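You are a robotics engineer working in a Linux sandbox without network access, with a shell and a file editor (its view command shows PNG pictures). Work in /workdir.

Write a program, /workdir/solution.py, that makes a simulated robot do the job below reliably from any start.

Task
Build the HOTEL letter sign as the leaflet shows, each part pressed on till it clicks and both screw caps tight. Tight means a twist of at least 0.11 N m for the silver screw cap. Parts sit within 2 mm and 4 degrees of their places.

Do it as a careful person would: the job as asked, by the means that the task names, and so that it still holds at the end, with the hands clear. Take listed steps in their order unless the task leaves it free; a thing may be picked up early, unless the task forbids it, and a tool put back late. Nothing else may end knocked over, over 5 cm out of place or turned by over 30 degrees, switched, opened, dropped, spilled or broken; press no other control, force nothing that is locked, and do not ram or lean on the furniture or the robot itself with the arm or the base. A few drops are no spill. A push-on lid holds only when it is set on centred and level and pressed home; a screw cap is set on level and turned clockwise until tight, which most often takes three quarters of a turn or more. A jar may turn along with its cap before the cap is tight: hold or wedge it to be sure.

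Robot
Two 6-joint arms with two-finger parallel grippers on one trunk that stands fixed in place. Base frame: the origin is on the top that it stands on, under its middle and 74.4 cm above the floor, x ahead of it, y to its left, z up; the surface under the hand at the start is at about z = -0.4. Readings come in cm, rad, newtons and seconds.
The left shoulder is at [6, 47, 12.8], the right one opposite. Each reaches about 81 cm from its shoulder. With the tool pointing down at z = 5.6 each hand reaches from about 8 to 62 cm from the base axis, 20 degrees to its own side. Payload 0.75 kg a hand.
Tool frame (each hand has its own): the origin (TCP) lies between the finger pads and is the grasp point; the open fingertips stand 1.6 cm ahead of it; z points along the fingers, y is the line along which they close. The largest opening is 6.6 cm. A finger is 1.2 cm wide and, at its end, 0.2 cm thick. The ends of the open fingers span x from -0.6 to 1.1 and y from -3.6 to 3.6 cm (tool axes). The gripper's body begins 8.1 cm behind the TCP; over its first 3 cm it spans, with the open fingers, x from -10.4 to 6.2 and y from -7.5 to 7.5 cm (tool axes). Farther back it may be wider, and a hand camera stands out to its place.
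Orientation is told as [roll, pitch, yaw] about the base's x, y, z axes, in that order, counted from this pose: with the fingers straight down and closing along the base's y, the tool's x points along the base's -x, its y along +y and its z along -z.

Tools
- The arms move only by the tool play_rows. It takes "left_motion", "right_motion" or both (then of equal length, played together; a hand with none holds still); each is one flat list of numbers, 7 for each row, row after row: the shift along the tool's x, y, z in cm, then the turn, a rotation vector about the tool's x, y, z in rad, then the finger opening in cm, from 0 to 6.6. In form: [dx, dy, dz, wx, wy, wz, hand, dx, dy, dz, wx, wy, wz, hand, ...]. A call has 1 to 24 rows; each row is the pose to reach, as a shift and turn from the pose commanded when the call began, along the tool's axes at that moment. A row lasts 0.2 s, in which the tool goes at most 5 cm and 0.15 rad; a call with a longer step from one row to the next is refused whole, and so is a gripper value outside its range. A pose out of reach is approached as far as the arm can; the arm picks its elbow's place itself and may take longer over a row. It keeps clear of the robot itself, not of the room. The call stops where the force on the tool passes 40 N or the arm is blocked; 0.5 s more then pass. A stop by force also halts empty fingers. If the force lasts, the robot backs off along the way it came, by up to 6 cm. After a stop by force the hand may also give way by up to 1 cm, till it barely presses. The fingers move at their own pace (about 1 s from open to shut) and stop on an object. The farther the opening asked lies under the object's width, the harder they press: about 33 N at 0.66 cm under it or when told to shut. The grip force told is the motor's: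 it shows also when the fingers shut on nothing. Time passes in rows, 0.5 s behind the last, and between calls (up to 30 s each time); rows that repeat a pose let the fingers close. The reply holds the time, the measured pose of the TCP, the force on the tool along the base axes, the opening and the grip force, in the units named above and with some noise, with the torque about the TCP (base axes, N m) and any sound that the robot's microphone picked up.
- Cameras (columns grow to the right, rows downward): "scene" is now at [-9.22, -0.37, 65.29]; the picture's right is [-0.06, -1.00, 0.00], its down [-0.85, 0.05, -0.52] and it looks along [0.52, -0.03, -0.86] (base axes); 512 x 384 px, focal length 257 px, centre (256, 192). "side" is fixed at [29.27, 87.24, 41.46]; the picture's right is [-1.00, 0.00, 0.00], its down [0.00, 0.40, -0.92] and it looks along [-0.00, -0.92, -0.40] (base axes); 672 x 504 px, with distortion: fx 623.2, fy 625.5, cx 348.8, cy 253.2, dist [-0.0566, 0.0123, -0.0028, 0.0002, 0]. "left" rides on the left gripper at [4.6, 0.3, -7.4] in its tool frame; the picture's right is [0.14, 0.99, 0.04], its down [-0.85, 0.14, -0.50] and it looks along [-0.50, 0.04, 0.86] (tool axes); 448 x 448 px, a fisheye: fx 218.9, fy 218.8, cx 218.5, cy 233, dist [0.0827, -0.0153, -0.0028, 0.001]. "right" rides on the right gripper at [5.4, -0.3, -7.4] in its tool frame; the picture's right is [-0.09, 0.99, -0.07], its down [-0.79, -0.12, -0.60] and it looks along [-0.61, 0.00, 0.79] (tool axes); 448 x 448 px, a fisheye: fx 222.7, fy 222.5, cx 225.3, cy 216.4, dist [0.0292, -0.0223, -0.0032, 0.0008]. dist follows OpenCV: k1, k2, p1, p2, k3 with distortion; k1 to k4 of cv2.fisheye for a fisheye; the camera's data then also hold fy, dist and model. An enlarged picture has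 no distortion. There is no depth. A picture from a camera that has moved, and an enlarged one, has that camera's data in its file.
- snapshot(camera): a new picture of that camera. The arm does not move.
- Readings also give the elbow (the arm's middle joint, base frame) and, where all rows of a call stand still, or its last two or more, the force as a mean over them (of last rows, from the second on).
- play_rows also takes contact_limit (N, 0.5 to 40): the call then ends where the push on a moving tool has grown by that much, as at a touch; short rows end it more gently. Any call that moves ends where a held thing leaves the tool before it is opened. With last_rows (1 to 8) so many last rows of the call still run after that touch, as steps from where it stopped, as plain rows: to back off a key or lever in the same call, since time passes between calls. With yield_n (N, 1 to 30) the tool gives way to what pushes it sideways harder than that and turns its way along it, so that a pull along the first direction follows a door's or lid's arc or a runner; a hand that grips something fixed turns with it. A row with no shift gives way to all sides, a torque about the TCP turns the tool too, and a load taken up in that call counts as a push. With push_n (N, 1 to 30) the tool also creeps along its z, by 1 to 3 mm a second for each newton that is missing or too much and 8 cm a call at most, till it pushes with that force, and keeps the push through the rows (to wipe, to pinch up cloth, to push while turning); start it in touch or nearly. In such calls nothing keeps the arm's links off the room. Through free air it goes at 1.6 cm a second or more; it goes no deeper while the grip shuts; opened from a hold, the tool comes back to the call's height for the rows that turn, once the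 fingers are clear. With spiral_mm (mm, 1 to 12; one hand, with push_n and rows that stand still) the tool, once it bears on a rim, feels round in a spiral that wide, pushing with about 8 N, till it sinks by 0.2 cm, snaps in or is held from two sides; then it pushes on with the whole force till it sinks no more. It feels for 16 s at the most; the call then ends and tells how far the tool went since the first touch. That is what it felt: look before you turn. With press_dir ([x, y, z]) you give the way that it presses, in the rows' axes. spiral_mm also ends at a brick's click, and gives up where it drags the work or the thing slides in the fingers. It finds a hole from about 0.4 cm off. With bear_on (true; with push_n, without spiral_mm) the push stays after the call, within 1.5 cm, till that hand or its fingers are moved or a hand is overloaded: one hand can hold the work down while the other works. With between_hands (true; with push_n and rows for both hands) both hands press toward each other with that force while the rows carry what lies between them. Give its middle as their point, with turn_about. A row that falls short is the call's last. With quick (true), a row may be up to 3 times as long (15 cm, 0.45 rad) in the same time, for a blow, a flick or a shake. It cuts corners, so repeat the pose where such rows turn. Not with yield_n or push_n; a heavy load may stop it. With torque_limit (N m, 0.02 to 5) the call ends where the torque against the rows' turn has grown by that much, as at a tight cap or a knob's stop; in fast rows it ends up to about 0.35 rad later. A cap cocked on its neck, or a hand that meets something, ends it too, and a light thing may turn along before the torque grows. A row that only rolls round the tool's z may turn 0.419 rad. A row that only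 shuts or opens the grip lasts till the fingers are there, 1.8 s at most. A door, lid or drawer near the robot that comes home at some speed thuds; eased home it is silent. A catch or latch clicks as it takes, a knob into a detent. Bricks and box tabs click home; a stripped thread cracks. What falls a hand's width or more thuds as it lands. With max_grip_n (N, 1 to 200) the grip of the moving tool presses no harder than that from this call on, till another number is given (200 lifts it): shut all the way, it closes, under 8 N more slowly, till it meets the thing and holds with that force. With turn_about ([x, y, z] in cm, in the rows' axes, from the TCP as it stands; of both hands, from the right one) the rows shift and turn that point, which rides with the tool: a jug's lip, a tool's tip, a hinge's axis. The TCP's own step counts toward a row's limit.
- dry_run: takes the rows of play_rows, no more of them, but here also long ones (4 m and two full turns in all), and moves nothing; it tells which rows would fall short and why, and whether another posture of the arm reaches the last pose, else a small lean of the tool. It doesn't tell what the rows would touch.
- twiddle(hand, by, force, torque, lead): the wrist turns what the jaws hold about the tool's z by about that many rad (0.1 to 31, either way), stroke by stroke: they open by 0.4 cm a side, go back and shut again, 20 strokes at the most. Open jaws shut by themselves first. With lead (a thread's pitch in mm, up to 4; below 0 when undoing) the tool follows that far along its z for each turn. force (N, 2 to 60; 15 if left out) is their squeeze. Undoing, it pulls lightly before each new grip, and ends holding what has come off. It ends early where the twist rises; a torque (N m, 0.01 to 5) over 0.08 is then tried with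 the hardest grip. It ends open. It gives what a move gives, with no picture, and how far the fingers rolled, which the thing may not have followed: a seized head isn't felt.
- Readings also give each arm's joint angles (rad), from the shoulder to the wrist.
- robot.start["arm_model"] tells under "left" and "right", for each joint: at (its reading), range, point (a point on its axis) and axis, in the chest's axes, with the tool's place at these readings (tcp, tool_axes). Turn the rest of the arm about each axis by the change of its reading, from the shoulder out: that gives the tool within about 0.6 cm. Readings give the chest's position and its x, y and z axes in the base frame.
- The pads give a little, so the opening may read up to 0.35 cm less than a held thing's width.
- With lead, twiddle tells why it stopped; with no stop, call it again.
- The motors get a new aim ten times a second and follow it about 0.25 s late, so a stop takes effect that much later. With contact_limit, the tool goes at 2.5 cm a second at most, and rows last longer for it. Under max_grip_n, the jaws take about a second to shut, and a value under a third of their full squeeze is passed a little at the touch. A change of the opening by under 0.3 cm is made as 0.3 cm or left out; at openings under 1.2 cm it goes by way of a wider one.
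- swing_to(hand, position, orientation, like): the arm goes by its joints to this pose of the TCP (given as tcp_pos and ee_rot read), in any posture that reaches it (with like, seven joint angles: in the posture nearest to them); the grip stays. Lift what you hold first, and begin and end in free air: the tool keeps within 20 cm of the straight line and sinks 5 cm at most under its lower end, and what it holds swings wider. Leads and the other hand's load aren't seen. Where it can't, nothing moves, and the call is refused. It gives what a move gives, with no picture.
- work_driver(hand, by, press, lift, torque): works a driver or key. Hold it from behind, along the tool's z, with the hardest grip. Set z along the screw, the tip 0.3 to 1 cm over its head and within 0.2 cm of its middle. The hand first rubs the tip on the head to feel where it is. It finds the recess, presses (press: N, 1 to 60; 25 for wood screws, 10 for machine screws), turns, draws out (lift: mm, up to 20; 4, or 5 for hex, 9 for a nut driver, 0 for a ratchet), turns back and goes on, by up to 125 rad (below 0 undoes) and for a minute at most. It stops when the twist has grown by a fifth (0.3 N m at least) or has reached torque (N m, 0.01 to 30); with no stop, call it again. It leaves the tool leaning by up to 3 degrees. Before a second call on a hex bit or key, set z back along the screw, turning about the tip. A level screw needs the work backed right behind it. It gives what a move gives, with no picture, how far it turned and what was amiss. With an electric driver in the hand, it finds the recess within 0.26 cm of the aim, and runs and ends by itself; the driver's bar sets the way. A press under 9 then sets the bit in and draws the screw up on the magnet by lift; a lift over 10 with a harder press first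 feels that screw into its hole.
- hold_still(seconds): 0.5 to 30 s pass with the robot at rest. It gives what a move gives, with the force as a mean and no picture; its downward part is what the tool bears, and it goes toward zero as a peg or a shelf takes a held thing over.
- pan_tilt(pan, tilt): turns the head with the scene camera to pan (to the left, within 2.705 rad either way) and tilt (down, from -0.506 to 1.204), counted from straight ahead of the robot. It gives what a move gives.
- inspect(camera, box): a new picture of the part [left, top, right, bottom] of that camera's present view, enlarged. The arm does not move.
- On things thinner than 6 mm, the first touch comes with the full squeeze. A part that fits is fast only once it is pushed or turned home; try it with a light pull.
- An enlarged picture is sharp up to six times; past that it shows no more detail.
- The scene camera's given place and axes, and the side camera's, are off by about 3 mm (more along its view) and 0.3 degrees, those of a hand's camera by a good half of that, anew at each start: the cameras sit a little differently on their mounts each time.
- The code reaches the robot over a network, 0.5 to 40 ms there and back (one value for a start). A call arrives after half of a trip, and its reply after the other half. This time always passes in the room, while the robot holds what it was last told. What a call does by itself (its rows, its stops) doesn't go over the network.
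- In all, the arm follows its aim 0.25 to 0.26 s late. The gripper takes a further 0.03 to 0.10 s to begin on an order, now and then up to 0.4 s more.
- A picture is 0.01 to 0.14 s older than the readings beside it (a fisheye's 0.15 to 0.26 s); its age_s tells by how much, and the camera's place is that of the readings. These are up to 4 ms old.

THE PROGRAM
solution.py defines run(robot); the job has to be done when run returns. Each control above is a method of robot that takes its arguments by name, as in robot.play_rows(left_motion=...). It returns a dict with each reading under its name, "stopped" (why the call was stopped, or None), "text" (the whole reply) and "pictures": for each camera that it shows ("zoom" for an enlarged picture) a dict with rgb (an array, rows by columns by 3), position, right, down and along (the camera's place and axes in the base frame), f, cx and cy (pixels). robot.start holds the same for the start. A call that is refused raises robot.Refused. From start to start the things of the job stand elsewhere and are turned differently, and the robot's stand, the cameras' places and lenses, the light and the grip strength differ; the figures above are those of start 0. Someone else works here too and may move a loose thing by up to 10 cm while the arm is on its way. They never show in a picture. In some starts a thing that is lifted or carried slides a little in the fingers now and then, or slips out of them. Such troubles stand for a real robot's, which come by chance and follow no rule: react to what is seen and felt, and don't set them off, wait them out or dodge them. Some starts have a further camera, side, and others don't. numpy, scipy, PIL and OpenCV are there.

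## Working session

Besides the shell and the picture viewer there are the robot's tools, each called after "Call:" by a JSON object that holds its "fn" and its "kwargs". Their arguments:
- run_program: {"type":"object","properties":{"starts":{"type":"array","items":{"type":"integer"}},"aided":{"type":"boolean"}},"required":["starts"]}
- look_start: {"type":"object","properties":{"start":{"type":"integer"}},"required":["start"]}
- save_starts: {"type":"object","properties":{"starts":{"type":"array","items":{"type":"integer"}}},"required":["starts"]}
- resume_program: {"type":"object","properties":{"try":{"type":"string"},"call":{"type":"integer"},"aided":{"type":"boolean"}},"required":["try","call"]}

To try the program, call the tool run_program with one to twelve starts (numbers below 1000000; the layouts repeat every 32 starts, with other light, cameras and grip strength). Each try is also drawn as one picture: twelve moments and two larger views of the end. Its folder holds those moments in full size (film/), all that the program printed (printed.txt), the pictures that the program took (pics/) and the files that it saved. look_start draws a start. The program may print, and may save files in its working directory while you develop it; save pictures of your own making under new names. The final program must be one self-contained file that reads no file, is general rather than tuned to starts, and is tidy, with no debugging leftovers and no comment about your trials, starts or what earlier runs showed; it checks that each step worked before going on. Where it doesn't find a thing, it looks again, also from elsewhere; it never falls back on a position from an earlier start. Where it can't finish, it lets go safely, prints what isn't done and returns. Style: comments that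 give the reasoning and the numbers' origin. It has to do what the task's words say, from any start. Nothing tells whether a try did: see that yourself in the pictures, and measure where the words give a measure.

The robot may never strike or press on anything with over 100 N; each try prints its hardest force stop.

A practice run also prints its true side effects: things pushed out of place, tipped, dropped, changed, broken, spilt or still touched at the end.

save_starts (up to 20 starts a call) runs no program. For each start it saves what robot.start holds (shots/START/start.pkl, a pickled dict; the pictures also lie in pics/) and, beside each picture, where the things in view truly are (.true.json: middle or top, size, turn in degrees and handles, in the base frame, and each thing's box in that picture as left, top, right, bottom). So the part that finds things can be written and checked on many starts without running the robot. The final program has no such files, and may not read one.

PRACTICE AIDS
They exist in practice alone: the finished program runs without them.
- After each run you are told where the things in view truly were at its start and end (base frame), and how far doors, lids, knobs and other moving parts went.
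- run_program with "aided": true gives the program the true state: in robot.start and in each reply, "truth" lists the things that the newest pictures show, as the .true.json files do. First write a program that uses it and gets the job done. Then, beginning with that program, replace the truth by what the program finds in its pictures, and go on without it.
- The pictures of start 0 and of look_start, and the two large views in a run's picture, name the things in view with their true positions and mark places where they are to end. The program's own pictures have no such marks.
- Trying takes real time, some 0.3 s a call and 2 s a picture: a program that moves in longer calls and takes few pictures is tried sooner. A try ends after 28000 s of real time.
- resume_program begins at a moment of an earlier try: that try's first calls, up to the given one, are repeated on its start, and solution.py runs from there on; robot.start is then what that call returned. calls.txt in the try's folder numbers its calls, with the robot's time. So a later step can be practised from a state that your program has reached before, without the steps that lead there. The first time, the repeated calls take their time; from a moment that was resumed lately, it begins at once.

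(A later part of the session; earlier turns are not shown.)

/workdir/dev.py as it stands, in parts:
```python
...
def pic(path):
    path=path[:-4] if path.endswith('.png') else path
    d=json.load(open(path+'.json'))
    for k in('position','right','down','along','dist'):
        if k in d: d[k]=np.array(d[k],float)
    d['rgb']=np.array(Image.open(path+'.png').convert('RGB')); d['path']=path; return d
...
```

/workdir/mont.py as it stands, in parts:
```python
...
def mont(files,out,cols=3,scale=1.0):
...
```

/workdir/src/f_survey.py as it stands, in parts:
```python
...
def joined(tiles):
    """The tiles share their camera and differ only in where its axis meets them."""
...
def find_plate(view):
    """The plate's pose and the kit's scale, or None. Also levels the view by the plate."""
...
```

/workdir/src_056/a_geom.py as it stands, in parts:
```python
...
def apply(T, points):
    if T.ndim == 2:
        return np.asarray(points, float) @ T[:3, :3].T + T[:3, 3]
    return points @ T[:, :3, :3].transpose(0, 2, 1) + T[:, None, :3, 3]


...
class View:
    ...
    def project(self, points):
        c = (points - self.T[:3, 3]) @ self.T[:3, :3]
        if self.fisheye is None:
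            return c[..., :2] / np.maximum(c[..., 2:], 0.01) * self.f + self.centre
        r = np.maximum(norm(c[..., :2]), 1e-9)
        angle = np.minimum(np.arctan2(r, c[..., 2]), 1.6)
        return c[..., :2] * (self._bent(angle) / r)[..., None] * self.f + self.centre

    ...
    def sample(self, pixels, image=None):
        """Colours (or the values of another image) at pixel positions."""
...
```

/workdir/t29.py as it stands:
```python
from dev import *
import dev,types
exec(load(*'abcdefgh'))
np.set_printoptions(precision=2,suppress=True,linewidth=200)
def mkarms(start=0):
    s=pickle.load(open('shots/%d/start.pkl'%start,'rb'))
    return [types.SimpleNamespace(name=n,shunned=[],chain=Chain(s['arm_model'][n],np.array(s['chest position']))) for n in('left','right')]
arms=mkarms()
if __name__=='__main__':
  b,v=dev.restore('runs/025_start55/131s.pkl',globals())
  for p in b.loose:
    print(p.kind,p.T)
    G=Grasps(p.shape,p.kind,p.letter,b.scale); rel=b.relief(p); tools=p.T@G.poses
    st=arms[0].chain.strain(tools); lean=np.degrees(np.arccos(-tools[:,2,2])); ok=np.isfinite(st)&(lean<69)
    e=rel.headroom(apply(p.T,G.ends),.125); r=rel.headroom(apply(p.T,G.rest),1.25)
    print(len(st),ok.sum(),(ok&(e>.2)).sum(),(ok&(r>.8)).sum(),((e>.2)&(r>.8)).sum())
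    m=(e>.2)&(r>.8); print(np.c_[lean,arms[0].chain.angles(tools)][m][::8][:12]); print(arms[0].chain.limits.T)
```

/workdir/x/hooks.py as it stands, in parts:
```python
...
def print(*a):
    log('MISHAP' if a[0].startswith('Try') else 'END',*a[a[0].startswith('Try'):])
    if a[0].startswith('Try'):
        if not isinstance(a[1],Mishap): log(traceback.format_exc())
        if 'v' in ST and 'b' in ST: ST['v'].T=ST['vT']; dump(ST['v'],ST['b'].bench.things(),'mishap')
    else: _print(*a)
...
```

View /workdir/v/a.png

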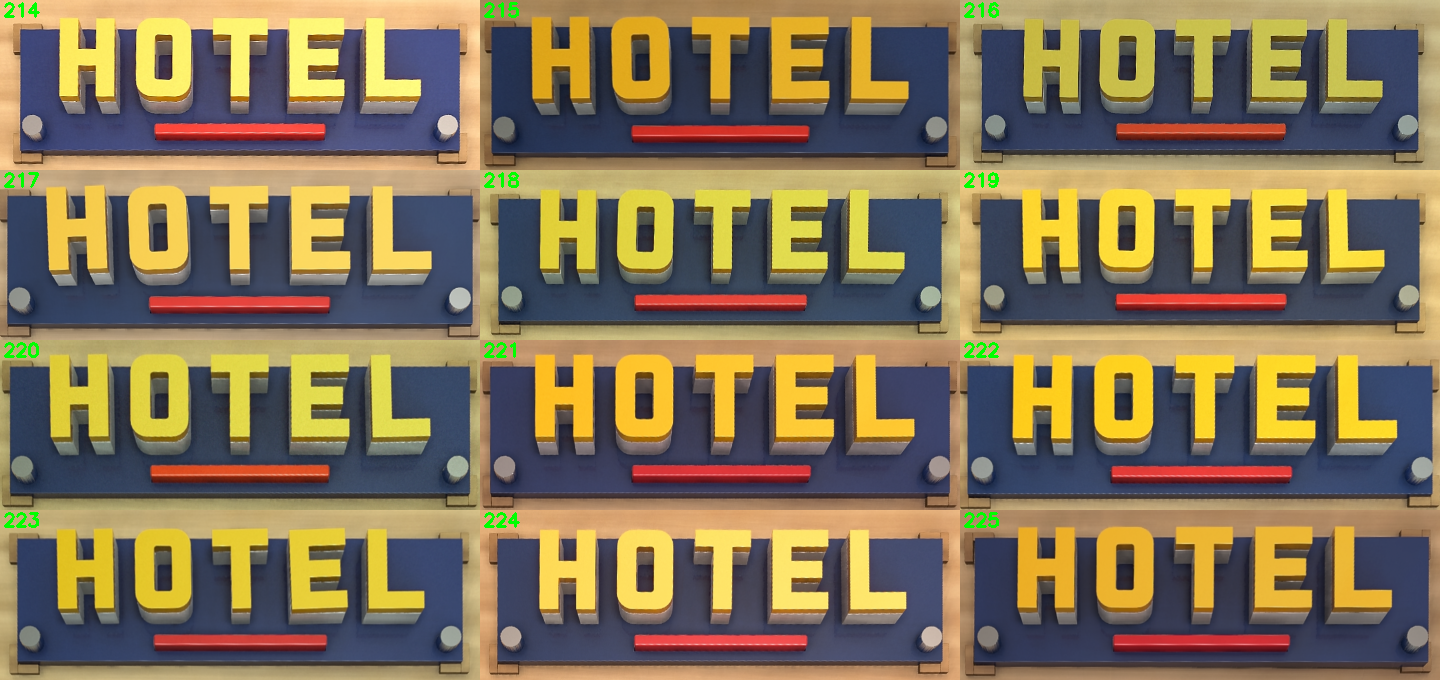

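View /workdir/runs/059_start225/film.png

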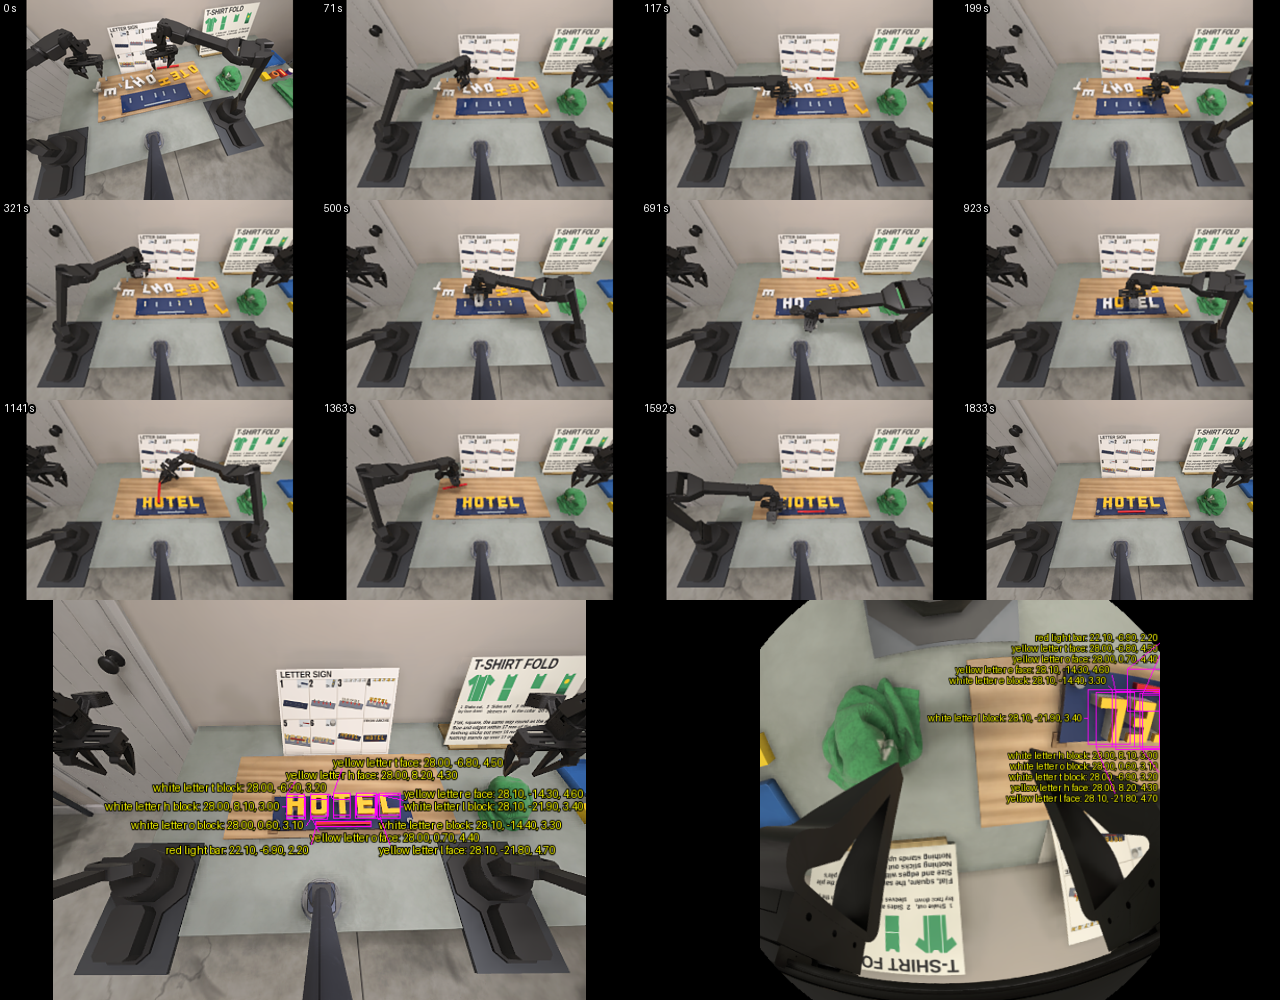

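```bash
cd /workdir; cat ends2.py; ls runs/059_start225/pics | grep png | sort -n | tail -60 | tr '\n' ' '; tail -130 runs/059_start225/calls.txt | cut -c1-200
```

```text
# hook-free runs: the last panorama of each run, and where the caps are fitted in it against their seats (mm)
from t29 import *
import t29,sys,types
ims=[]
for d in sorted(glob.glob('runs/%s_*'%sys.argv[1])):
    Z=sorted(glob.glob(d+'/pics/*_zoom.png'),key=lambda f:int(os.path.basename(f).split('_')[0])); N=[int(os.path.basename(f).split('_')[0]) for f in Z]
    n=next((i for i in range(1,len(N)) if N[i]!=N[i-1]+1),len(N))
    v=joined([pic(f) for f in Z[:n]]); T,k=find_plate(v); w=joined([pic(f) for f in Z[-n:]]); w.T=v.T
    sh=kit_shapes(k); b=types.SimpleNamespace(plate=Body(sh['plate',''],T),scale=k,seated=[])
    def fill():
        b.seated=[]
        for kind,cnt in(('block',5),('face',5),('bar',1),('cap',2)):
            for i in range(cnt):
                L=LETTERS[i] if cnt==5 else ''; p=Body(sh[kind,L],seats_of(b,kind,i)[0],kind,L); p.seat=i; b.seated.append(p)
    fill(); b.plate.T=fit_body(w,b.plate,b.seated,spread((.3,.3,.01),(1e-4,1e-4,.01))).T; fill()
    out=[]
    for p in b.seated[-2:]:
        f=fit_body(w,p,[b.plate],spread((.15,.15,.001),.01)); out.append('%.2f %s'%(f.score,np.round(10*(f.T-p.T)[:2,3],1)))
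    print(d[9:],'plate moved',np.round(10*(b.plate.T-T)[:2,3],1),'caps',out)
    y,x=np.mgrid[9:-8:170j,-24:24:480j]; im=np.uint8(w.sample(w.project(apply(b.plate.T,np.dstack([x,y,0*x])))))
    cv2.putText(im,d.split('start')[1],(3,16),0,.6,(0,255,0),2); ims.append(im)
mont(ims,'v/a.png',3,1)
807_left.png 814_left.png 821_left.png 823_left.png 828_left.png 830_right.png 833_right.png 841_right.png 844_right.png 860_right.png 868_left.png 870_left.png 874_left.png 876_left.png 893_left.png 914_left.png 934_left.png 957_left.png 965_left.png 967_left.png 969_left.png 973_left.png 980_right.png 982_right.png 988_right.png 994_scene.png 995_zoom.png 996_zoom.png 997_zoom.png 998_zoom.png 999_zoom.png 1000_zoom.png 1001_zoom.png 1002_zoom.png 1003_zoom.png 1004_zoom.png 1005_zoom.png 1006_zoom.png 1008_right.png 1010_right.png 1014_right.png 1016_right.png 1030_right.png 1052_right.png 1074_right.png 1094_right.png 1102_right.png 1104_scene.png 1105_zoom.png 1106_zoom.png 1107_zoom.png 1108_zoom.png 1109_zoom.png 1110_zoom.png 1111_zoom.png 1112_zoom.png 1113_zoom.png 1114_zoom.png 1115_zoom.png 1116_zoom.png 928 1659.0 s play_rows
929 1662.0 s play_rows
930 1662.0 s snapshot
931 1663.6 s play_rows
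932 1664.7 s play_rows
933 1665.8 s play_rows
934 1666.5 s swing_to
935 1669.1 s play_rows
936 1669.1 s snapshot
937 1669.1 s inspect
938 1669.2 s inspect
939 1669.2 s inspect
940 1669.2 s inspect
941 1669.2 s inspect
942 1669.2 s inspect
943 1669.2 s inspect
944 1669.2 s inspect
945 1669.2 s inspect
946 1669.2 s inspect
947 1669.2 s inspect
948 1669.2 s inspect
949 1673.1 s play_rows
950 1673.1 s snapshot
951 1676.2 s play_rows
952 1676.2 s snapshot
953 1679.0 s play_rows
954 1679.9 s play_rows
955 1681.3 s play_rows
956 1681.3 s snapshot
957 1684.2 s play_rows
958 1684.2 s snapshot
959 1687.0 s play_rows
960 1689.0 s play_rows
961 1690.9 s play_rows
962 1695.4 s play_rows
963 1696.7 s play_rows
964 1698.0 s play_rows
965 1699.3 s play_rows
966 1700.7 s play_rows
967 1701.8 s play_rows
968 1702.7 s play_rows
969 1707.2 s play_rows
970 1711.5 s play_rows
971 1714.2 s play_rows
972 1714.2 s snapshot
973 1717.1 s play_rows
974 1719.0 s play_rows
975 1720.9 s play_rows
976 1722.0 s play_rows
977 1723.3 s play_rows
978 1724.7 s play_rows
979 1726.0 s play_rows
980 1727.3 s play_rows
981 1728.6 s play_rows
982 1729.9 s play_rows
983 1731.2 s play_rows
984 1732.5 s play_rows
985 1733.8 s play_rows
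986 1735.2 s play_rows
987 1736.5 s play_rows
988 1737.8 s play_rows
989 1738.9 s play_rows
990 1739.8 s play_rows
991 1744.1 s play_rows
992 1748.2 s play_rows
993 1751.0 s play_rows
994 1751.0 s snapshot
995 1753.8 s play_rows
996 1755.7 s play_rows
997 1756.6 s play_rows
998 1757.9 s play_rows
999 1759.2 s play_rows
1000 1760.6 s play_rows
1001 1761.9 s play_rows
1002 1763.2 s play_rows
1003 1764.5 s play_rows
1004 1765.8 s play_rows
1005 1767.1 s play_rows
1006 1768.5 s play_rows
1007 1769.8 s play_rows
1008 1771.1 s play_rows
1009 1772.4 s play_rows
1010 1773.5 s play_rows
1011 1774.4 s play_rows
1012 1778.7 s play_rows
1013 1782.8 s play_rows
1014 1785.6 s play_rows
1015 1785.6 s snapshot
1016 1788.4 s play_rows
1017 1789.3 s play_rows
1018 1790.6 s play_rows
1019 1791.9 s play_rows
1020 1793.2 s play_rows
1021 1794.6 s play_rows
1022 1795.9 s play_rows
1023 1797.3 s play_rows
1024 1798.6 s play_rows
1025 1799.9 s play_rows
1026 1801.2 s play_rows
1027 1802.5 s play_rows
1028 1803.9 s play_rows
1029 1805.3 s play_rows
1030 1806.4 s play_rows
1031 1807.3 s play_rows
1032 1811.6 s play_rows
1033 1815.8 s play_rows
1034 1818.6 s play_rows
1035 1818.6 s snapshot
1036 1821.4 s play_rows
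1037 1822.3 s play_rows
1038 1823.6 s play_rows
1039 1824.9 s play_rows
1040 1826.2 s play_rows
1041 1827.3 s play_rows
1042 1828.3 s play_rows
1043 1828.3 s snapshot
1044 1833.0 s play_rows
1045 1833.0 s snapshot
1046 1833.0 s inspect
1047 1833.0 s inspect
1048 1833.0 s inspect
1049 1833.1 s inspect
1050 1833.1 s inspect
1051 1833.1 s inspect
1052 1833.1 s inspect
1053 1833.1 s inspect
1054 1833.1 s inspect
1055 1833.1 s inspect
1056 1833.1 s inspect
1057 1833.1 s inspect
```

```bash
cd /workdir; sed -n 1,44p src/i_job.py; sed -n 105,300p src/i_job.py
```

```text
# --------------------------------------------------------------------------
# Handling the parts
# --------------------------------------------------------------------------

# How far above its seat a part first touches: the depth of the slot or the
# groove, the height of the module, the pegs or the stud.
ENTRY = dict(module=SIZE["slot_z"], block=SIZE["module_z"] - SIZE["slot_z"], face=SIZE["peg_z"],
             bar=SIZE["groove_z"], cap=SIZE["stud_z"])
TIGHT = 0.11                                       # N m, as the task gives it


class Fitter:
    """Takes, carries, inserts and fastens parts. One arm works while the other rests."""

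    def __init__(self, robot, arms, bench):
        self.robot, self.arms, self.bench, self.arm = robot, arms, bench, None

    def use(self, arm):
        """Puts the working arm to rest and takes another, or none."""
        if self.arm and self.arm is not arm:
            self.arm.travel(self.arm.rest, self.bench.relief(), WIDEST)
            self.arm.stops = 0
        self.arm = arm

    def calibrate(self, arm):
        """Looks at the sign from several poses, first from a height that no error can bridge."""
        self.use(arm)
        bench, shoulder, mounted = self.bench, arm.chain.shoulder, False
        side = np.sign(shoulder[1])
        way = (bench.plate.T[:3, 3] + (0, 15 * side, 0) - shoulder) * [1, 1, 0]
        x, y, _ = shoulder + unit(way) * np.clip(norm(way), 32, 48)
        for dx, height, yaw, lean in ((0, 20, 0, 0), (4, 15, -0.9, 0.1), (9, 11, 0.7, -0.2)):
            turn = spun("y", lean) @ spun("z", yaw * side) @ DOWN
            arm.go([pose((x + dx, y, bench.level + height), turn)], WIDEST, 4.0)
            mounted = mounted or arm.find_mount()
            arm.look(bench.things())
        if not arm.calibrated:
            raise Mishap("the hand camera doesn't see the bench as it should")

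    def look_at(self, part):
        return self.arm.look(self.bench.things(part) + [self.bench.mat], [part])

    def check_hold(self):
        """Looks where the hand is, and how the part sits in it."""
        arm, bench, part = self.arm, self.bench, self.arm.held
        if arm.width < arm.grip - 0.5:
            raise Mishap("the part has slipped out")
        part.T = arm.T @ arm.hold
        near_sign = bench.plate.distance(part.T[:3, 3]) < 7
        view = arm.look(bench.sign() if near_sign else bench.things(part) + [bench.mat], bench.loose)
        view.T = inv(arm.T) @ arm.calibration.poses(arm.q)[1]
        # Between the fingers it can slide along the tool's x and z, and turn about y. The
        # depth of the narrow bar and caps shows only to 3 mm, worse than the grasp gave it.
        depth = 0.02 if part.kind in ("bar", "cap") else 0.15
        fit = fit_body(view, part.at(arm.hold), [], spread((0.15, 0.05, depth), (0.03, 0.05, 0.02)))
        if fit.score < 0.85:
            depth = depth if part.kind == "bar" else 0.45
            slid = fit_body(view, part.at(arm.hold), [], spread((0.45, 0.05, depth), (0.03, 0.15, 0.02)))
            fit = slid if slid.score > fit.score + 0.1 else fit
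        if fit.score < 0.4:
            raise Mishap("the part doesn't sit in the fingers as it should")
        arm.hold, part.T = fit.T, arm.T @ fit.T

    def set_down(self, T):
        """Lets the held part go at a pose just below it."""
        arm, part = self.arm, self.arm.held
        if norm(gap(T, levelled(T))) > 0.1:
            # It is to tip upright by itself; the next look tells whether it has.
            arm.settle(T @ inv(arm.hold), 0.12, 3)
            part.tops = np.array([0.2, 0, 0, 0])
        else:
            arm.settle(raised(T, 0.3) @ inv(arm.hold), 0.3, 1)
            arm.lower(0.3, 0)
        part.T = levelled(arm.T @ arm.hold)
        part.T = raised(part.T, -self.bench.relief(part).headroom(part.points()))
        arm.release()

    def put_away(self):
        """Sets the held part down on one of the nearest free places that the hand can get to."""
        arm, part = self.arm, self.arm.held
        part.T, relief = arm.T @ arm.hold, self.bench.relief(part)
        places = np.array([T for T, _ in free_places(part, relief, self.bench.level)])
        tools = places @ inv(arm.hold)
        room = relief.headroom(apply(tools, np.vstack(hand_points(arm.grip + SLACK))), 1.25)
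        cost = (arm.chain.strain(tools) + 100 * ramp(room, 0.1, -0.1) + 5 * tools[:, 2, 2]
                + 0.05 * norm(places[:, :3, 3] - part.T[:3, 3]) + np.random.rand(len(places)))
        self.carry(raised(places[cost.argmin()], 2))
        self.set_down(places[cost.argmin()])

    def insert(self, seat):
        """Sets the held part on its seat so that it sinks in. The play is only 0.3 mm."""
        arm, part = self.arm, self.arm.held
        entry = ENTRY[part.kind] * self.bench.scale
        rim = raised(seat, entry)
        if part.kind == "bar":
            # Too long to drop in all at once, it is tilted to dip in with one corner.
            along, front = seat[:3, 1] * np.sign(apply(inv(arm.hold), TIP)[1]), -self.bench.plate.T[:3, 1]
            rim = moved(rim, np.r_[0.2 * UP - 0.6 * along - 0.3 * front,
                                   np.cross(UP, 0.02 * along + 0.13 * front)])
        self.carry(raised(rim, 2))
        self.check_hold()
        # Each try pushes the part a little up between the fingers, so it seems to sink less.
        # A cap has to sink further, or it would tip off the stud.
        for sunk in (0.3,) * 3 if part.kind == "cap" else (0.2, 0.15, 0.1, 0.05):
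            arm.settle(raised(rim, 0.45) @ inv(arm.hold), 0.2, 2)
            self.check_hold()
            arm.settle(arm.above(rim @ inv(arm.hold), 0.15), 0.1, 3)
            arm.lower(arm.offset_from(seat)[2] - entry + 0.3, 2)
            if part.kind == "bar":
                inside = self.slide_into_corner(seat, front, along)
            else:
                # On the rim, it is stirred until it drops in. Not so a block:
                # 3 N sideways lever the module under it out of its slot.
                if part.kind == "cap" or arm.offset_from(seat)[2] > entry - 0.22 and part.kind != "block":
                    arm.stir()
                inside = arm.offset_from(seat)[2] < entry - sunk and norm(arm.offset_from(seat)[:2]) < 0.3
            if inside or self.robot.clicks:
                return
        raise Mishap("the part doesn't go in")

    def slide_into_corner(self, seat, front, along):
        """Slides the bar's low corner to the groove's front wall and along it to the end,
        where the rest can drop in. Tells whether both walls have stopped it."""
        arm = self.arm
        arm.slide(np.linspace(0.2 * front, 1.6 * front, 8) + 0.2 * ROUND[:8])
        for stroke in range(10):
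            before = arm.offset_from(seat)
            if abs(before @ front) > 0.4 or before @ along > 0.8:
                break
            arm.slide(np.linspace(0.1 * along, 0.4 * along, 5) + 0.25 * (ROUND[1:6] - ROUND[0]))
            # Friction alone reads up to 6 N, more as it breaks away; 12 N would shift the mat.
            if stroke and -arm.force @ along > 8 and (arm.offset_from(seat) - before) @ along < 0.12:
                arm.play([arm.aim_for(arm.q)])
                arm.lower(0.3, 2)
                return True
        return False

    def seen_in_seat(self, part):
        """The pose in which the hand camera sees an inserted part; None if it isn't in its seat."""
        view = self.arm.look(self.bench.sign(part), self.bench.loose + [part])
        fit = fit_body(view, part, self.bench.sign(part), spread((0.1, 0.1, 0.2), 0.03))
        off = part.at(fit.T).points() - part.points()
        if fit.score > 0.68 and norm(off[:, :2]).max() < 0.35 and abs(off[:, 2].mean()) < ENTRY[part.kind] - 0.1:
            return fit.T
        return None

    def stands_out(self, part):
        """How far an inserted part is above its seat."""
        T = self.seen_in_seat(part)
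        if T is None:
            part.doubts, part.bottomed = part.doubts + 1, False
            raise Mishap("the part isn't in its seat")
        return (T - part.T)[2, 3]

    def go_above(self, part):
        """Brings the fingertips of the hand that is better placed over a seated part."""
        scale = self.bench.scale
        self.use(min(self.arms, key=lambda arm: pressing_pose(arm, part, part.T, scale)[0]
                     + (arm is not self.arm)))
        _, tool, opening = pressing_pose(self.arm, part, part.T, scale)
        self.arm.travel(raised(tool, 2.6), self.bench.relief(), opening)
        return tool

    def press_home(self, part, clicks):
        """Presses on an inserted part with the fingertips, harder and harder until it clicks.

        Pressing from the grip would do worse: the fingers slide from about 22 N
        on, and they twist the part, which levers out the one beneath.
        """
        tool = self.go_above(part)
        arm, high = self.arm, max(self.stands_out(part), 0.15)  # the catch bears 1.5 mm before home
        arm.settle(arm.above(raised(tool, high), 0.35), 0.2, 3)
        arm.lower(high + 0.2, 3)
        aim, force = arm.aim_for(arm.q), 3
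        part.doubts += 1
        # Catches take up to 25 N, friction in the joints some more; at 40 N the robot stops.
        for goal in (18, 24, 29, 33, 36, 39, 42):
            if self.robot.clicks < clicks and norm(arm.force) < 33 and high > -0.5:
                arm.push(-np.outer(np.r_[np.linspace(force, goal, 4)[1:], goal], UP), aim)
                force, high = goal, (arm.T - tool)[2, 3]
                part.bottomed = abs(high) < 0.15
        arm.push(-np.outer(np.linspace(force, 0, 4)[1:], UP), aim)
        arm.go([raised(tool, 2.6)])

    def screw_on(self, cap):
        """Turns a cap clockwise, stroke by stroke, until it is tight. The stops hold the plate."""
        if not (self.arm and self.arm.held):
            self.go_above(cap)
        arm, earlier, width = self.arm, len(cap.twists), 2 * cap.shape.half[0]

        def hand(roll, tool=cap.T @ pose(turn=DOWN) @ pose((0.1, 0, 0) - TIP)):
            """That pose of the tool, turned about the stud until the wrist has this roll."""
            return cap.T @ flat(0, 0, 0, arm.calibration.angles(tool)[5] - roll) @ inv(cap.T) @ tool

        def twist(count):
            """The mean of the last readings, less what was read while the cap ran free:
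            that is the wrist's own friction, 0.1 N m at most."""
            net = np.array(cap.twists[earlier:]) - min(0.1, np.median(cap.twists[:24] or 0))
            return net[-count:].sum() / count

        def tight():
            # A reading has a noise of 0.03 N m. A weak grip slips on the cap at little over
            # TIGHT; that counts once it has lasted for more than a stroke, so with two grips.
            return twist(2) > TIGHT + 0.07 or twist(20) > TIGHT

        # The thread has nearly four turns. A stroke, nearly all of the wrist's range, is 0.8 of one.
        for _ in range(10):
            if not arm.held:
                arm.go([raised(hand(roll), 1.6) for roll in (arm.q[5], 0, -2.6)], width + SLACK)
                arm.settle(raised(hand(-2.6), 1.6), 0.25, 2)
                self.stands_out(cap)
                cap.doubts = 0
                if arm.settle(hand(-2.6), 0.1, 3, give_up=0.6) > 0.35:
                    continue                       # a finger has come down on top of it
                arm.play([arm.aim], 0)
                if arm.width < width - 0.35:
                    raise Mishap("the fingers didn't get the cap")
            roll, tool = arm.q[5], raised(arm.T, -0.1)
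            while roll < 2.4 and not tight():
                roll += 0.42
                arm.go([hand(roll, tool)])
                cap.twists.append(arm.torque[2])
            arm.release(1.5)
            if tight():
                break
        # A cap that is cocked on its stud resists as well, but it stands high.
        done = tight() and self.stands_out(cap) < 0.35
        if done:
            print(f"Cap {cap.seat + 1} is tight at {max(twist(2), twist(20)):.2f} N m.")
        return done
```

```bash
cd /workdir; cat src/g_bench.py
```

```text
# --------------------------------------------------------------------------
# What is known about the bench
# --------------------------------------------------------------------------

KINDS = ("bar", "block", "face", "module", "cap")  # in the order of search: least mistakable first
KIT = ([("bar", "")] + [(kind, letter) for kind in ("block", "face") for letter in LETTERS]
       + [("module", "")] * 5 + [("cap", "")] * 2)


def rolled(T, quarters):
    """A module's or bar's pose, turned about its long axis."""
    return T @ pose(turn=(0, quarters * np.pi / 2, 0))


def grey_patches(view, grey):
    """Places on the bench that look grey or white, and their colours."""
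    points = Relief.points(0)[120:560:12, 120:1000:12]  # every 1.5 cm, up to 60 cm ahead and 55 aside
    colours = view.sample(view.project(points))
    plain = tints(colours, grey)["block"] > 0.99
    return points[plain], colours[plain]


class Bench:
    """The plate, its surroundings, and the loose and the seated parts."""

    def __init__(self, view, plate, scale):
        self.scale, self.shapes = scale, kit_shapes(scale)
        self.plate = Body(self.shapes["plate", ""], plate, "plate")
        self.mat = Body(self.shapes["mat", ""], plate, "mat")
        self.room = surroundings(plate, scale)
        self.loose, self.seated, self.refuted = [], [], []
        self.level = plate[2, 3] - SIZE["plate_z"] * scale
        self.grey = table_grey(view)
        self.patches, self.colours = grey_patches(view, self.grey)
        self.floor = Relief(-9, [self.mat] + self.room).heights
        # Other people's things are what is left over once the large parts have been found.
        self.cluttered = 0
        survey = self.search(view, KINDS[:3])
        pixels = survey.above.project(Relief.points(self.level))
        self.cluttered = survey.above.sample(pixels, survey.clutter())

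    def sign(self, but=None):
        return [body for body in [self.plate] + self.seated if body is not but]

    def things(self, but=None):
        return self.sign(but) + [part for part in self.loose if part is not but]

    def relief(self, but=None):
        """What a hand has to clear. Other people's things are taken to be 4 cm high."""
        return Relief(self.floor + 4 * self.cluttered, self.things(but))

    def grey_in(self, view):
        """The table's grey as a view would show it: each camera has its own colour cast."""
        pixels = view.project(self.patches)
        pairs = np.array([view.sample(pixels), self.colours]) + 10
        new, old = pairs[:, view.shows(pixels) & (abs(pairs - 160) < 95).all((0, 2))]
        gain = np.median(unit(new / old), 0) if len(new) > 10 else np.ones(3)
        return (self.grey + 10) * gain / gain[1] - 10

    def missing(self):
        keys = list(KIT)
        for part in self.loose + self.seated:
            keys.remove((part.kind, part.letter))
        return keys

    def free_seats(self, part):
        """The poses in which a part might stick in the sign, after a vain try or a fall."""
        taken = [other.seat for other in self.seated if other.kind == part.kind]
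        numbers = [LETTERS.index(part.letter)] if part.letter else range(KIT.count((part.kind, "")))
        # A module may also lie on one edge in its slot.
        rolls = dict(module=(0, 0.5, 1.5, 2, 2.5, 3.5), bar=(0, 2)).get(part.kind, (0,))
        return [rolled(T, quarters) for i in numbers if i not in taken
                for T in seats_of(self, part.kind, i) for quarters in rolls]

    def review(self, view):
        """Checks in a new panorama where everything is, and forgets what isn't there."""
        fit = fit_body(view, self.plate, self.things(self.plate), spread((0.3, 0.3, 0.01), (1e-4, 1e-4, 0.01)))
        if fit.score > 0.7:
            for part in self.seated:
                part.T = fit.T @ inv(self.plate.T) @ part.T
            self.plate.T = fit.T
        # The seats are checked after a pop and at the end. An empty one clears the other suspects.
        suspects = [part for part in self.seated if part.was_fast and not part.fast]
        if suspects or len(self.seated) == len(KIT):
            for part in [part for part in self.seated if self.is_gone(view, part)]:
                self.seated.remove(part)
                for suspect in suspects if part.fast else ():
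                    suspect.fast = True
        found = [self.find_again(view, part) for part in self.loose]
        self.loose = apart([pair for pair in found if pair[1] > least_score(pair[0].kind)], 0)

    def is_gone(self, view, part):
        """Whether a part should show in its seat and doesn't; there it would score over 0.75."""
        others = self.things(part)
        return (len(own_edges(view, part, others)[0]) > 30
                and fit_body(view, part, others, spread(0.1, 0.02)).score < 0.6)

    def unseat(self, part):
        self.seated.remove(part)
        self.loose.append(part)

    def find_again(self, view, part):
        """Like identify. A part left at its seat is more likely stuck in it than lying on it."""
        others = self.things(part)
        found, score = self.identify(view, part, others, Relief(self.floor, others))
        if part.seat is not None or score < least_score(part.kind) + 0.1:
            propped, better = self.identify(view, part, others, None)
            if better > score + (0.1 if part.seat is None else -0.05):
                return propped, better
        return found, score

    def search(self, view, kinds=KINDS):
        """Looks for the missing parts: lying as usual, then on other faces. Only then
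        does it take doubtful finds, and last of all parts that are propped up."""
        survey = Survey(view, self.mat, self.level, self.grey_in(view))
        found = collections.defaultdict(list)
        survey.area = survey.free = survey.beside(
            self.room, survey.area & (Relief(self.cluttered, []).under(survey.floor) == 0))
        survey.rule_out(self.loose, self.sign() + self.room + [self.mat])
        for way, kind in itertools.product(("usual", "other", "doubtful", "propped"), kinds):
            least = least_score(kind) + 0.12 * (way in ("usual", "other"))
            while True:
                for key in dict.fromkeys(self.missing()):
                    if key[0] == kind and way != "doubtful":
                        found[kind] += self.try_guesses(survey, key, way)
                # An L is most of a T or an E, so a spot goes to the letter that fits best.
                known = len(self.loose)
                for part, score in sorted(found[kind], key=lambda pair: -pair[1]):
                    if (kind, part.letter) in self.missing():
                        self.loose += apart([(part, score)], least, self.loose)
                if len(self.loose) == known:
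                    break
                survey.rule_out(self.loose[known:])
        return survey

    def try_guesses(self, survey, key, way):
        """Fits a part at the survey's guesses until it has enough sure finds. Gives (part, score) pairs."""
        part, others, found = Body(self.shapes[key], None, *key), self.things(), []
        ground = None if way == "propped" else Relief(self.floor, others)
        if ground:
            guesses = survey.guesses(part, way, survey.free)[:dict(module=100, cap=30).get(part.kind, 8)]
        else:
            area = survey.beside([body for body in others if (body.kind, body.letter) == key], survey.area)
            guesses = [leaned(survey.view, part.at(T), others + [self.mat])
                       for turns, count in (("usual", 6), ("propped", 8), ("other", 3))
                       for T in survey.guesses(part, turns, area)[:count]]
        for T in guesses + self.free_seats(part) * (way == "usual"):
            # Twice not there for the hand camera: something else looks like the part.
            if sum(other == key and norm(T[:3, 3] - spot) < 1.5 for other, spot in self.refuted) < 2:
                guess, score = self.identify(survey.view, part.at(T), others, ground)
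                if part.letter and way == "usual" and 0.45 < score < 0.78:
                    guess, score = self.find_again(survey.view, guess)  # a mere corner may be on the mat
                # Odd poses have to fit better, and so do finds on top of other parts' edges.
                perched = guess.points()[:, 2].min() > self.plate.T[2, 3] + 0.5
                if not is_double(survey.view, guess, others):
                    found.append((guess, score - 0.1 * (way != "usual") - 0.1 * perched))
            if len(apart(found, 0.8, self.loose)) == self.missing().count(key) and part.letter not in ("T", "L"):
                break
        return found

    def refute(self, part):
        self.loose.remove(part)
        self.refuted.append(((part.kind, part.letter), part.T[:3, 3]))

    def identify(self, view, part, others, ground):
        """Fits a part near where it is thought to lie, on the ground if one is given, and
        settles which way up it is. Gives the part as found and a score from 0 to 1."""
        seats = [raised(T, 0.1) for T in self.free_seats(part) if norm((T - part.T)[:3, 3]) < 2]

        def fitted(T):
            fit = fit_resting(view, part.at(T), others, ground) if ground else fit_propped(view, part.at(T), others)
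            for seat in sorted(seats, key=lambda seat: norm(gap(seat, T)))[:1]:
                roll = 0.1 if part.kind == "module" else 0.02
                sunk = fit_body(view, part.at(seat), others, spread((0.15, 0.15, 0.1), (0.02, roll, 0.01), seat))
                # In its seat a part scores over 0.75, though a pose on top of the seat may look as good.
                if sunk.score > max(0.72, fit.score - 0.12):
                    return sunk
            return fit

        fit, tops = fitted(part.T), part.tops
        if part.kind == "bar" or part.kind == "module" and 0.55 < fit.score < 0.8 and tops[0] <= 0:
            other = fitted(rolled(part.T, 1))
            if other.score > fit.score + 0.05 * tops[0]:
                fit, tops = other, np.zeros(4)
        if part.kind == "cap" and fit.score < 0.8 and is_near(view, part):
            turns = resting_turns("cap", "", "usual") + resting_turns("cap", "", "other")
            other = max((fitted(pose(part.T[:3, 3]) @ turn) for turn in turns), key=lambda f: f.score)
            fit = other if other.score > max(fit.score + 0.12, 0.75) else fit
        if part.kind == "module":
            tops = seen_leds(view, part.at(fit.T), others, self.scale)
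            # Unless seen otherwise, the LEDs are not underneath: that way it would rock.
            quarters = np.argmax(tops - [0.7 * (rolled(fit.T, k)[2, 2] < -0.7) for k in range(4)])
            if quarters:
                fit, tops = fitted(rolled(fit.T, quarters)), np.roll(tops, -quarters)
            if seats and tops[0] < 0.7:
                fit.score -= 0.17                  # but for the LEDs, an empty slot scores up to 0.82
        part = part.at(fit.T)
        part.tops = tops
        if not ground and part.seat is None:
            part.T = leaned(view, part, others + [self.mat])
        holes = self.shapes.get((part.kind, part.letter, "holes"))
        if holes and fit.score > 0.6:
            part.T = right_way_up(view, part, holes, others)
        core = apply(part.T, part.shape.core)
        pixels = view.project(core[~hidden(view.T[:3, 3], core, others)])
        tint = tints(view.sample(pixels[view.shows(pixels)]), self.grey_in(view))[part.kind]
        # From close by, edges tell more than colours do: the hand's shade is lit by the mat.
        coloured = max(ramp(tint.sum() / (len(tint) + 1), 0.2, 0.6), 0.8 * is_near(view, part))
        # Any bundle of long lines fits most of a module's edges, but not its ends.
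        return part, fit.score * coloured * ramp(fit.count, 5, 20) * ramp(fit.worst, 0.15, 0.5)


def least_score(kind):
    """Parts score over 0.8 and chance under 0.65, but a cap mirrors the ground and shows faintly."""
    return 0.55 if kind == "cap" else 0.68


def apart(found, least, known=()):
    """Of (part, score) pairs, the good parts that overlap no known or better one, best first."""
    parts = []
    for part, score in sorted(found, key=lambda pair: -pair[1]):
        points = np.vstack([part.points(), apply(part.T, part.shape.core)])
        if score > least and all(other.distance(points).min() > -0.2 for other in [*known, *parts]):
            parts.append(part)
    return parts


def is_double(view, part, others):
    """Whether a find is a known part taken to be nearer, or a piece of one, as an L is of an E."""
    eye, core = view.T[:3, 3], apply(part.T, part.shape.core)
    beyond = core + 8 * unit(core - eye)
    return any(hidden(eye, beyond, [other]).mean() > (0.4 if other.letter == part.letter else 0.9)
               for other in others if other.kind == part.kind)


def seen_leds(view, module, others, scale):
    """Updates what is known of a module's faces. The LEDs are yellower than what is on
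    either side of them: by 11 % at least even under glare, still by 5 % seen edge on."""
    eye, tops = view.T[:3, 3], module.tops.copy()
    spots = scale * np.array([(x, side * SIZE["led_y"] + y, SIZE["module_z"] / 2 + 0.06)
                              for side in (-1, 1) for y in (-0.6, -0.12, 0.12, 0.6)
                              for x in (-0.15, 0, 0.15)])
    for k in range(4):
        T = rolled(module.T, k)
        points = apply(T, spots)
        pixels = view.project(points)
        clear = (view.shows(pixels) & ~hidden(eye, points, others)).reshape(2, -1).all(1)
        r, g, b = np.log(view.sample(pixels).reshape(2, 4, 3, 3).mean(2) + 10).T
        if clear.any():
            yellow = ([-0.5, 0.5, 0.5, -0.5] @ ((r + g) / 2 - b))[clear].min()
            facing = T[:3, 2] @ unit(eye - points.mean(0))
            if yellow > 0.035 + 0.025 * max(facing, 0):
                tops[k] += ramp(facing, -0.12, 0.2) * (1 - tops[k])
            else:
                tops[k] -= ramp(facing, 0, 0.3) * (1 + tops[k])
    return tops


def right_way_up(view, part, holes, others):
    """A letter's or cap's pose, flipped if the side that shows isn't the one that should."""
    flipped = part.T @ flip(part.letter)
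    facing = part.T[:3, 2] @ unit((view.T - part.T)[:3, 3])
    T = part.T if facing > 0 else flipped
    points, tangents = own_edges(view, Body(holes, T), others)
    if len(points) < 6 or abs(facing) < 0.3:
        return part.T
    # Holes score over 0.65, a plain top under 0.4.
    score = refine(view, points, tangents, T, T, np.linalg.inv(spread(0.05, 0.01)), (3, 2, 2)).score
    return flipped if (score > 0.55 if facing > 0 else score < 0.2) else part.T


def is_near(view, part):
    return norm((part.T - view.T)[:3, 3]) < 18


def leaned(view, body, solids):
    """A pose slid along the line of sight until the body touches something. From
    close by a picture tells the distance, too; then it is only kept from sinking in."""
    lifts = np.arange(max(-6, TABLE_Z - 0.1 - body.points()[:, 2].min()), 8, 0.1)
    points = body.points()[::4] + lifts[:, None, None] * view.rising(body.T)
    depths = -np.min([solid.distance(points).min(1) for solid in solids
                      if solid.distance(body.T[:3, 3]) < body.shape.radius + 6], 0, initial=0)
    costs = depths + 0.1 * lifts + 0.4 * abs(lifts) * is_near(view, body)
    return pose(lifts[costs.argmin()] * view.rising(body.T)) @ body.T


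def fit_propped(view, body, others):
    """Fits a part whose ends may be 5 mm off in any direction. A leaning letter may be further
    off still: seen edge on, it looks much the same however it is turned."""
    def fitted(T, ends):
        levers = norm(body.shape.half * (1 - np.eye(3)))
        return fit_body(view, body.at(T), others, spread(ends / 2, np.minimum(0.25, ends / levers), T))

    fit = fitted(body.T, 0.5)
    if body.letter and fit.score < 0.85:
        far = fitted(fitted(body.T, 1.1).T, 0.5)
        if far.score > max(fit.score + 0.05, 0.8):
            return far
    return fit


def fit_resting(view, body, others, ground, shift=0.25, turn=0.07):
    """Fits a part that lies on something, level or tipped over an edge.

    A picture tells distance poorly, so the part is slid along the line of
    sight until it touches the ground.
    """
    def outline(T):
        # Shrunk a little, so that what merely stands beside it doesn't count.
        arms = body.shape.points[::2] @ T[:3, :3].T
        return arms - 0.2 * unit(arms * [1, 1, 0])

    def grounded(T):
        ways = np.arange(-3, 6, 0.02)[:, None] * view.rising(T)
        points = T[:3, 3] + outline(T) + ways[:, None]
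        return pose(ways[((ground.under(points) > points[..., 2]).sum(1) <= 1).argmax()]) @ T

    T = grounded(levelled(body.T))
    arms = outline(T)
    heights = ground.under(T[:3, 3] + arms)
    fit = fit_body(view, body.at(T), others, spread((shift, shift, 0.01), (0.003, 0.003, turn)))
    if np.ptp(heights) > 0.2:
        # It takes the slope that lets its centre of mass lie lowest; that is near its middle.
        slopes = np.mgrid[-0.6:0.61:0.03, -0.6:0.61:0.03].reshape(2, -1).T
        middle = (heights - arms[:, 2] - slopes @ arms[:, :2].T).max(1)
        # It looks the same if its points rise along the line of sight, which turns it as well.
        yaws = np.cross(arms, view.rising(T))[:, 2] @ arms[:, :2] / (arms[:, :2] ** 2).sum()
        yaw = yaws @ np.cross(gap(T, body.T)[3:], UP)[:2]
        for a, b in {tuple(slopes[np.argmin(middle + slopes @ arm[:2] * 0.3)]) for arm in arms[::9]}:
            if np.hypot(a, b) > 0.05:
                start = grounded(moved(T, np.r_[0, 0, 0, b, -a, yaw + yaws @ (a, b)]))
                tipped = fit_body(view, body.at(start), others, spread((shift, shift, 0.01), (0.05, 0.05, turn)))
                tipped.score -= 0.02
                fit = max(fit, tipped, key=lambda f: f.score)
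    fit.T = grounded(fit.T)
    return fit
```

```bash
cd /workdir; export OMP_NUM_THREADS=1 OPENBLAS_NUM_THREADS=1; cat t29.py | head -40; cat > t73.py <<'E'
# the plate's right end in each panorama of a run
from t29 import *
import sys
d='runs/'+sys.argv[1]
Z=sorted(glob.glob(d+'/pics/*_zoom.png'),key=lambda f:int(os.path.basename(f).split('_')[0])); N=[int(os.path.basename(f).split('_')[0]) for f in Z]
cuts=[0]+[i for i in range(1,len(N)) if N[i]!=N[i-1]+1]+[len(N)]
ims=[]
for a,b in zip(cuts,cuts[1:]):
    w=joined([pic(f) for f in Z[a:b]])
    if a==0: v=w; T,k=find_plate(v); print(T,k)
    w.T=v.T
    for x0,x1 in((-25,-15),(15,25)):
        y,x=np.mgrid[9:-9:540j,x0:x1:300j]; im=np.uint8(w.sample(w.project(apply(T,np.dstack([x,y,0*x])))))
        cv2.putText(im,str(N[a]),(3,16),0,.6,(0,255,0),2); ims.append(im)
mont(ims,'v/a.png',6,1)
E
python3 t73.py 059_start225
```

```text
from dev import *
import dev,types
exec(load(*'abcdefgh'))
np.set_printoptions(precision=2,suppress=True,linewidth=200)
def mkarms(start=0):
    s=pickle.load(open('shots/%d/start.pkl'%start,'rb'))
    return [types.SimpleNamespace(name=n,shunned=[],chain=Chain(s['arm_model'][n],np.array(s['chest position']))) for n in('left','right')]
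arms=mkarms()
if __name__=='__main__':
  b,v=dev.restore('runs/025_start55/131s.pkl',globals())
  for p in b.loose:
    print(p.kind,p.T)
    G=Grasps(p.shape,p.kind,p.letter,b.scale); rel=b.relief(p); tools=p.T@G.poses
    st=arms[0].chain.strain(tools); lean=np.degrees(np.arccos(-tools[:,2,2])); ok=np.isfinite(st)&(lean<69)
    e=rel.headroom(apply(p.T,G.ends),.125); r=rel.headroom(apply(p.T,G.rest),1.25)
    print(len(st),ok.sum(),(ok&(e>.2)).sum(),(ok&(r>.8)).sum(),((e>.2)&(r>.8)).sum())
    m=(e>.2)&(r>.8); print(np.c_[lean,arms[0].chain.angles(tools)][m][::8][:12]); print(arms[0].chain.limits.T)
[[ 0.02  1.    0.   27.74]
 [-1.    0.02  0.   -7.27]
 [ 0.    0.    1.    1.5 ]
 [ 0.    0.    0.    1.  ]] 0.9622073600663729
```

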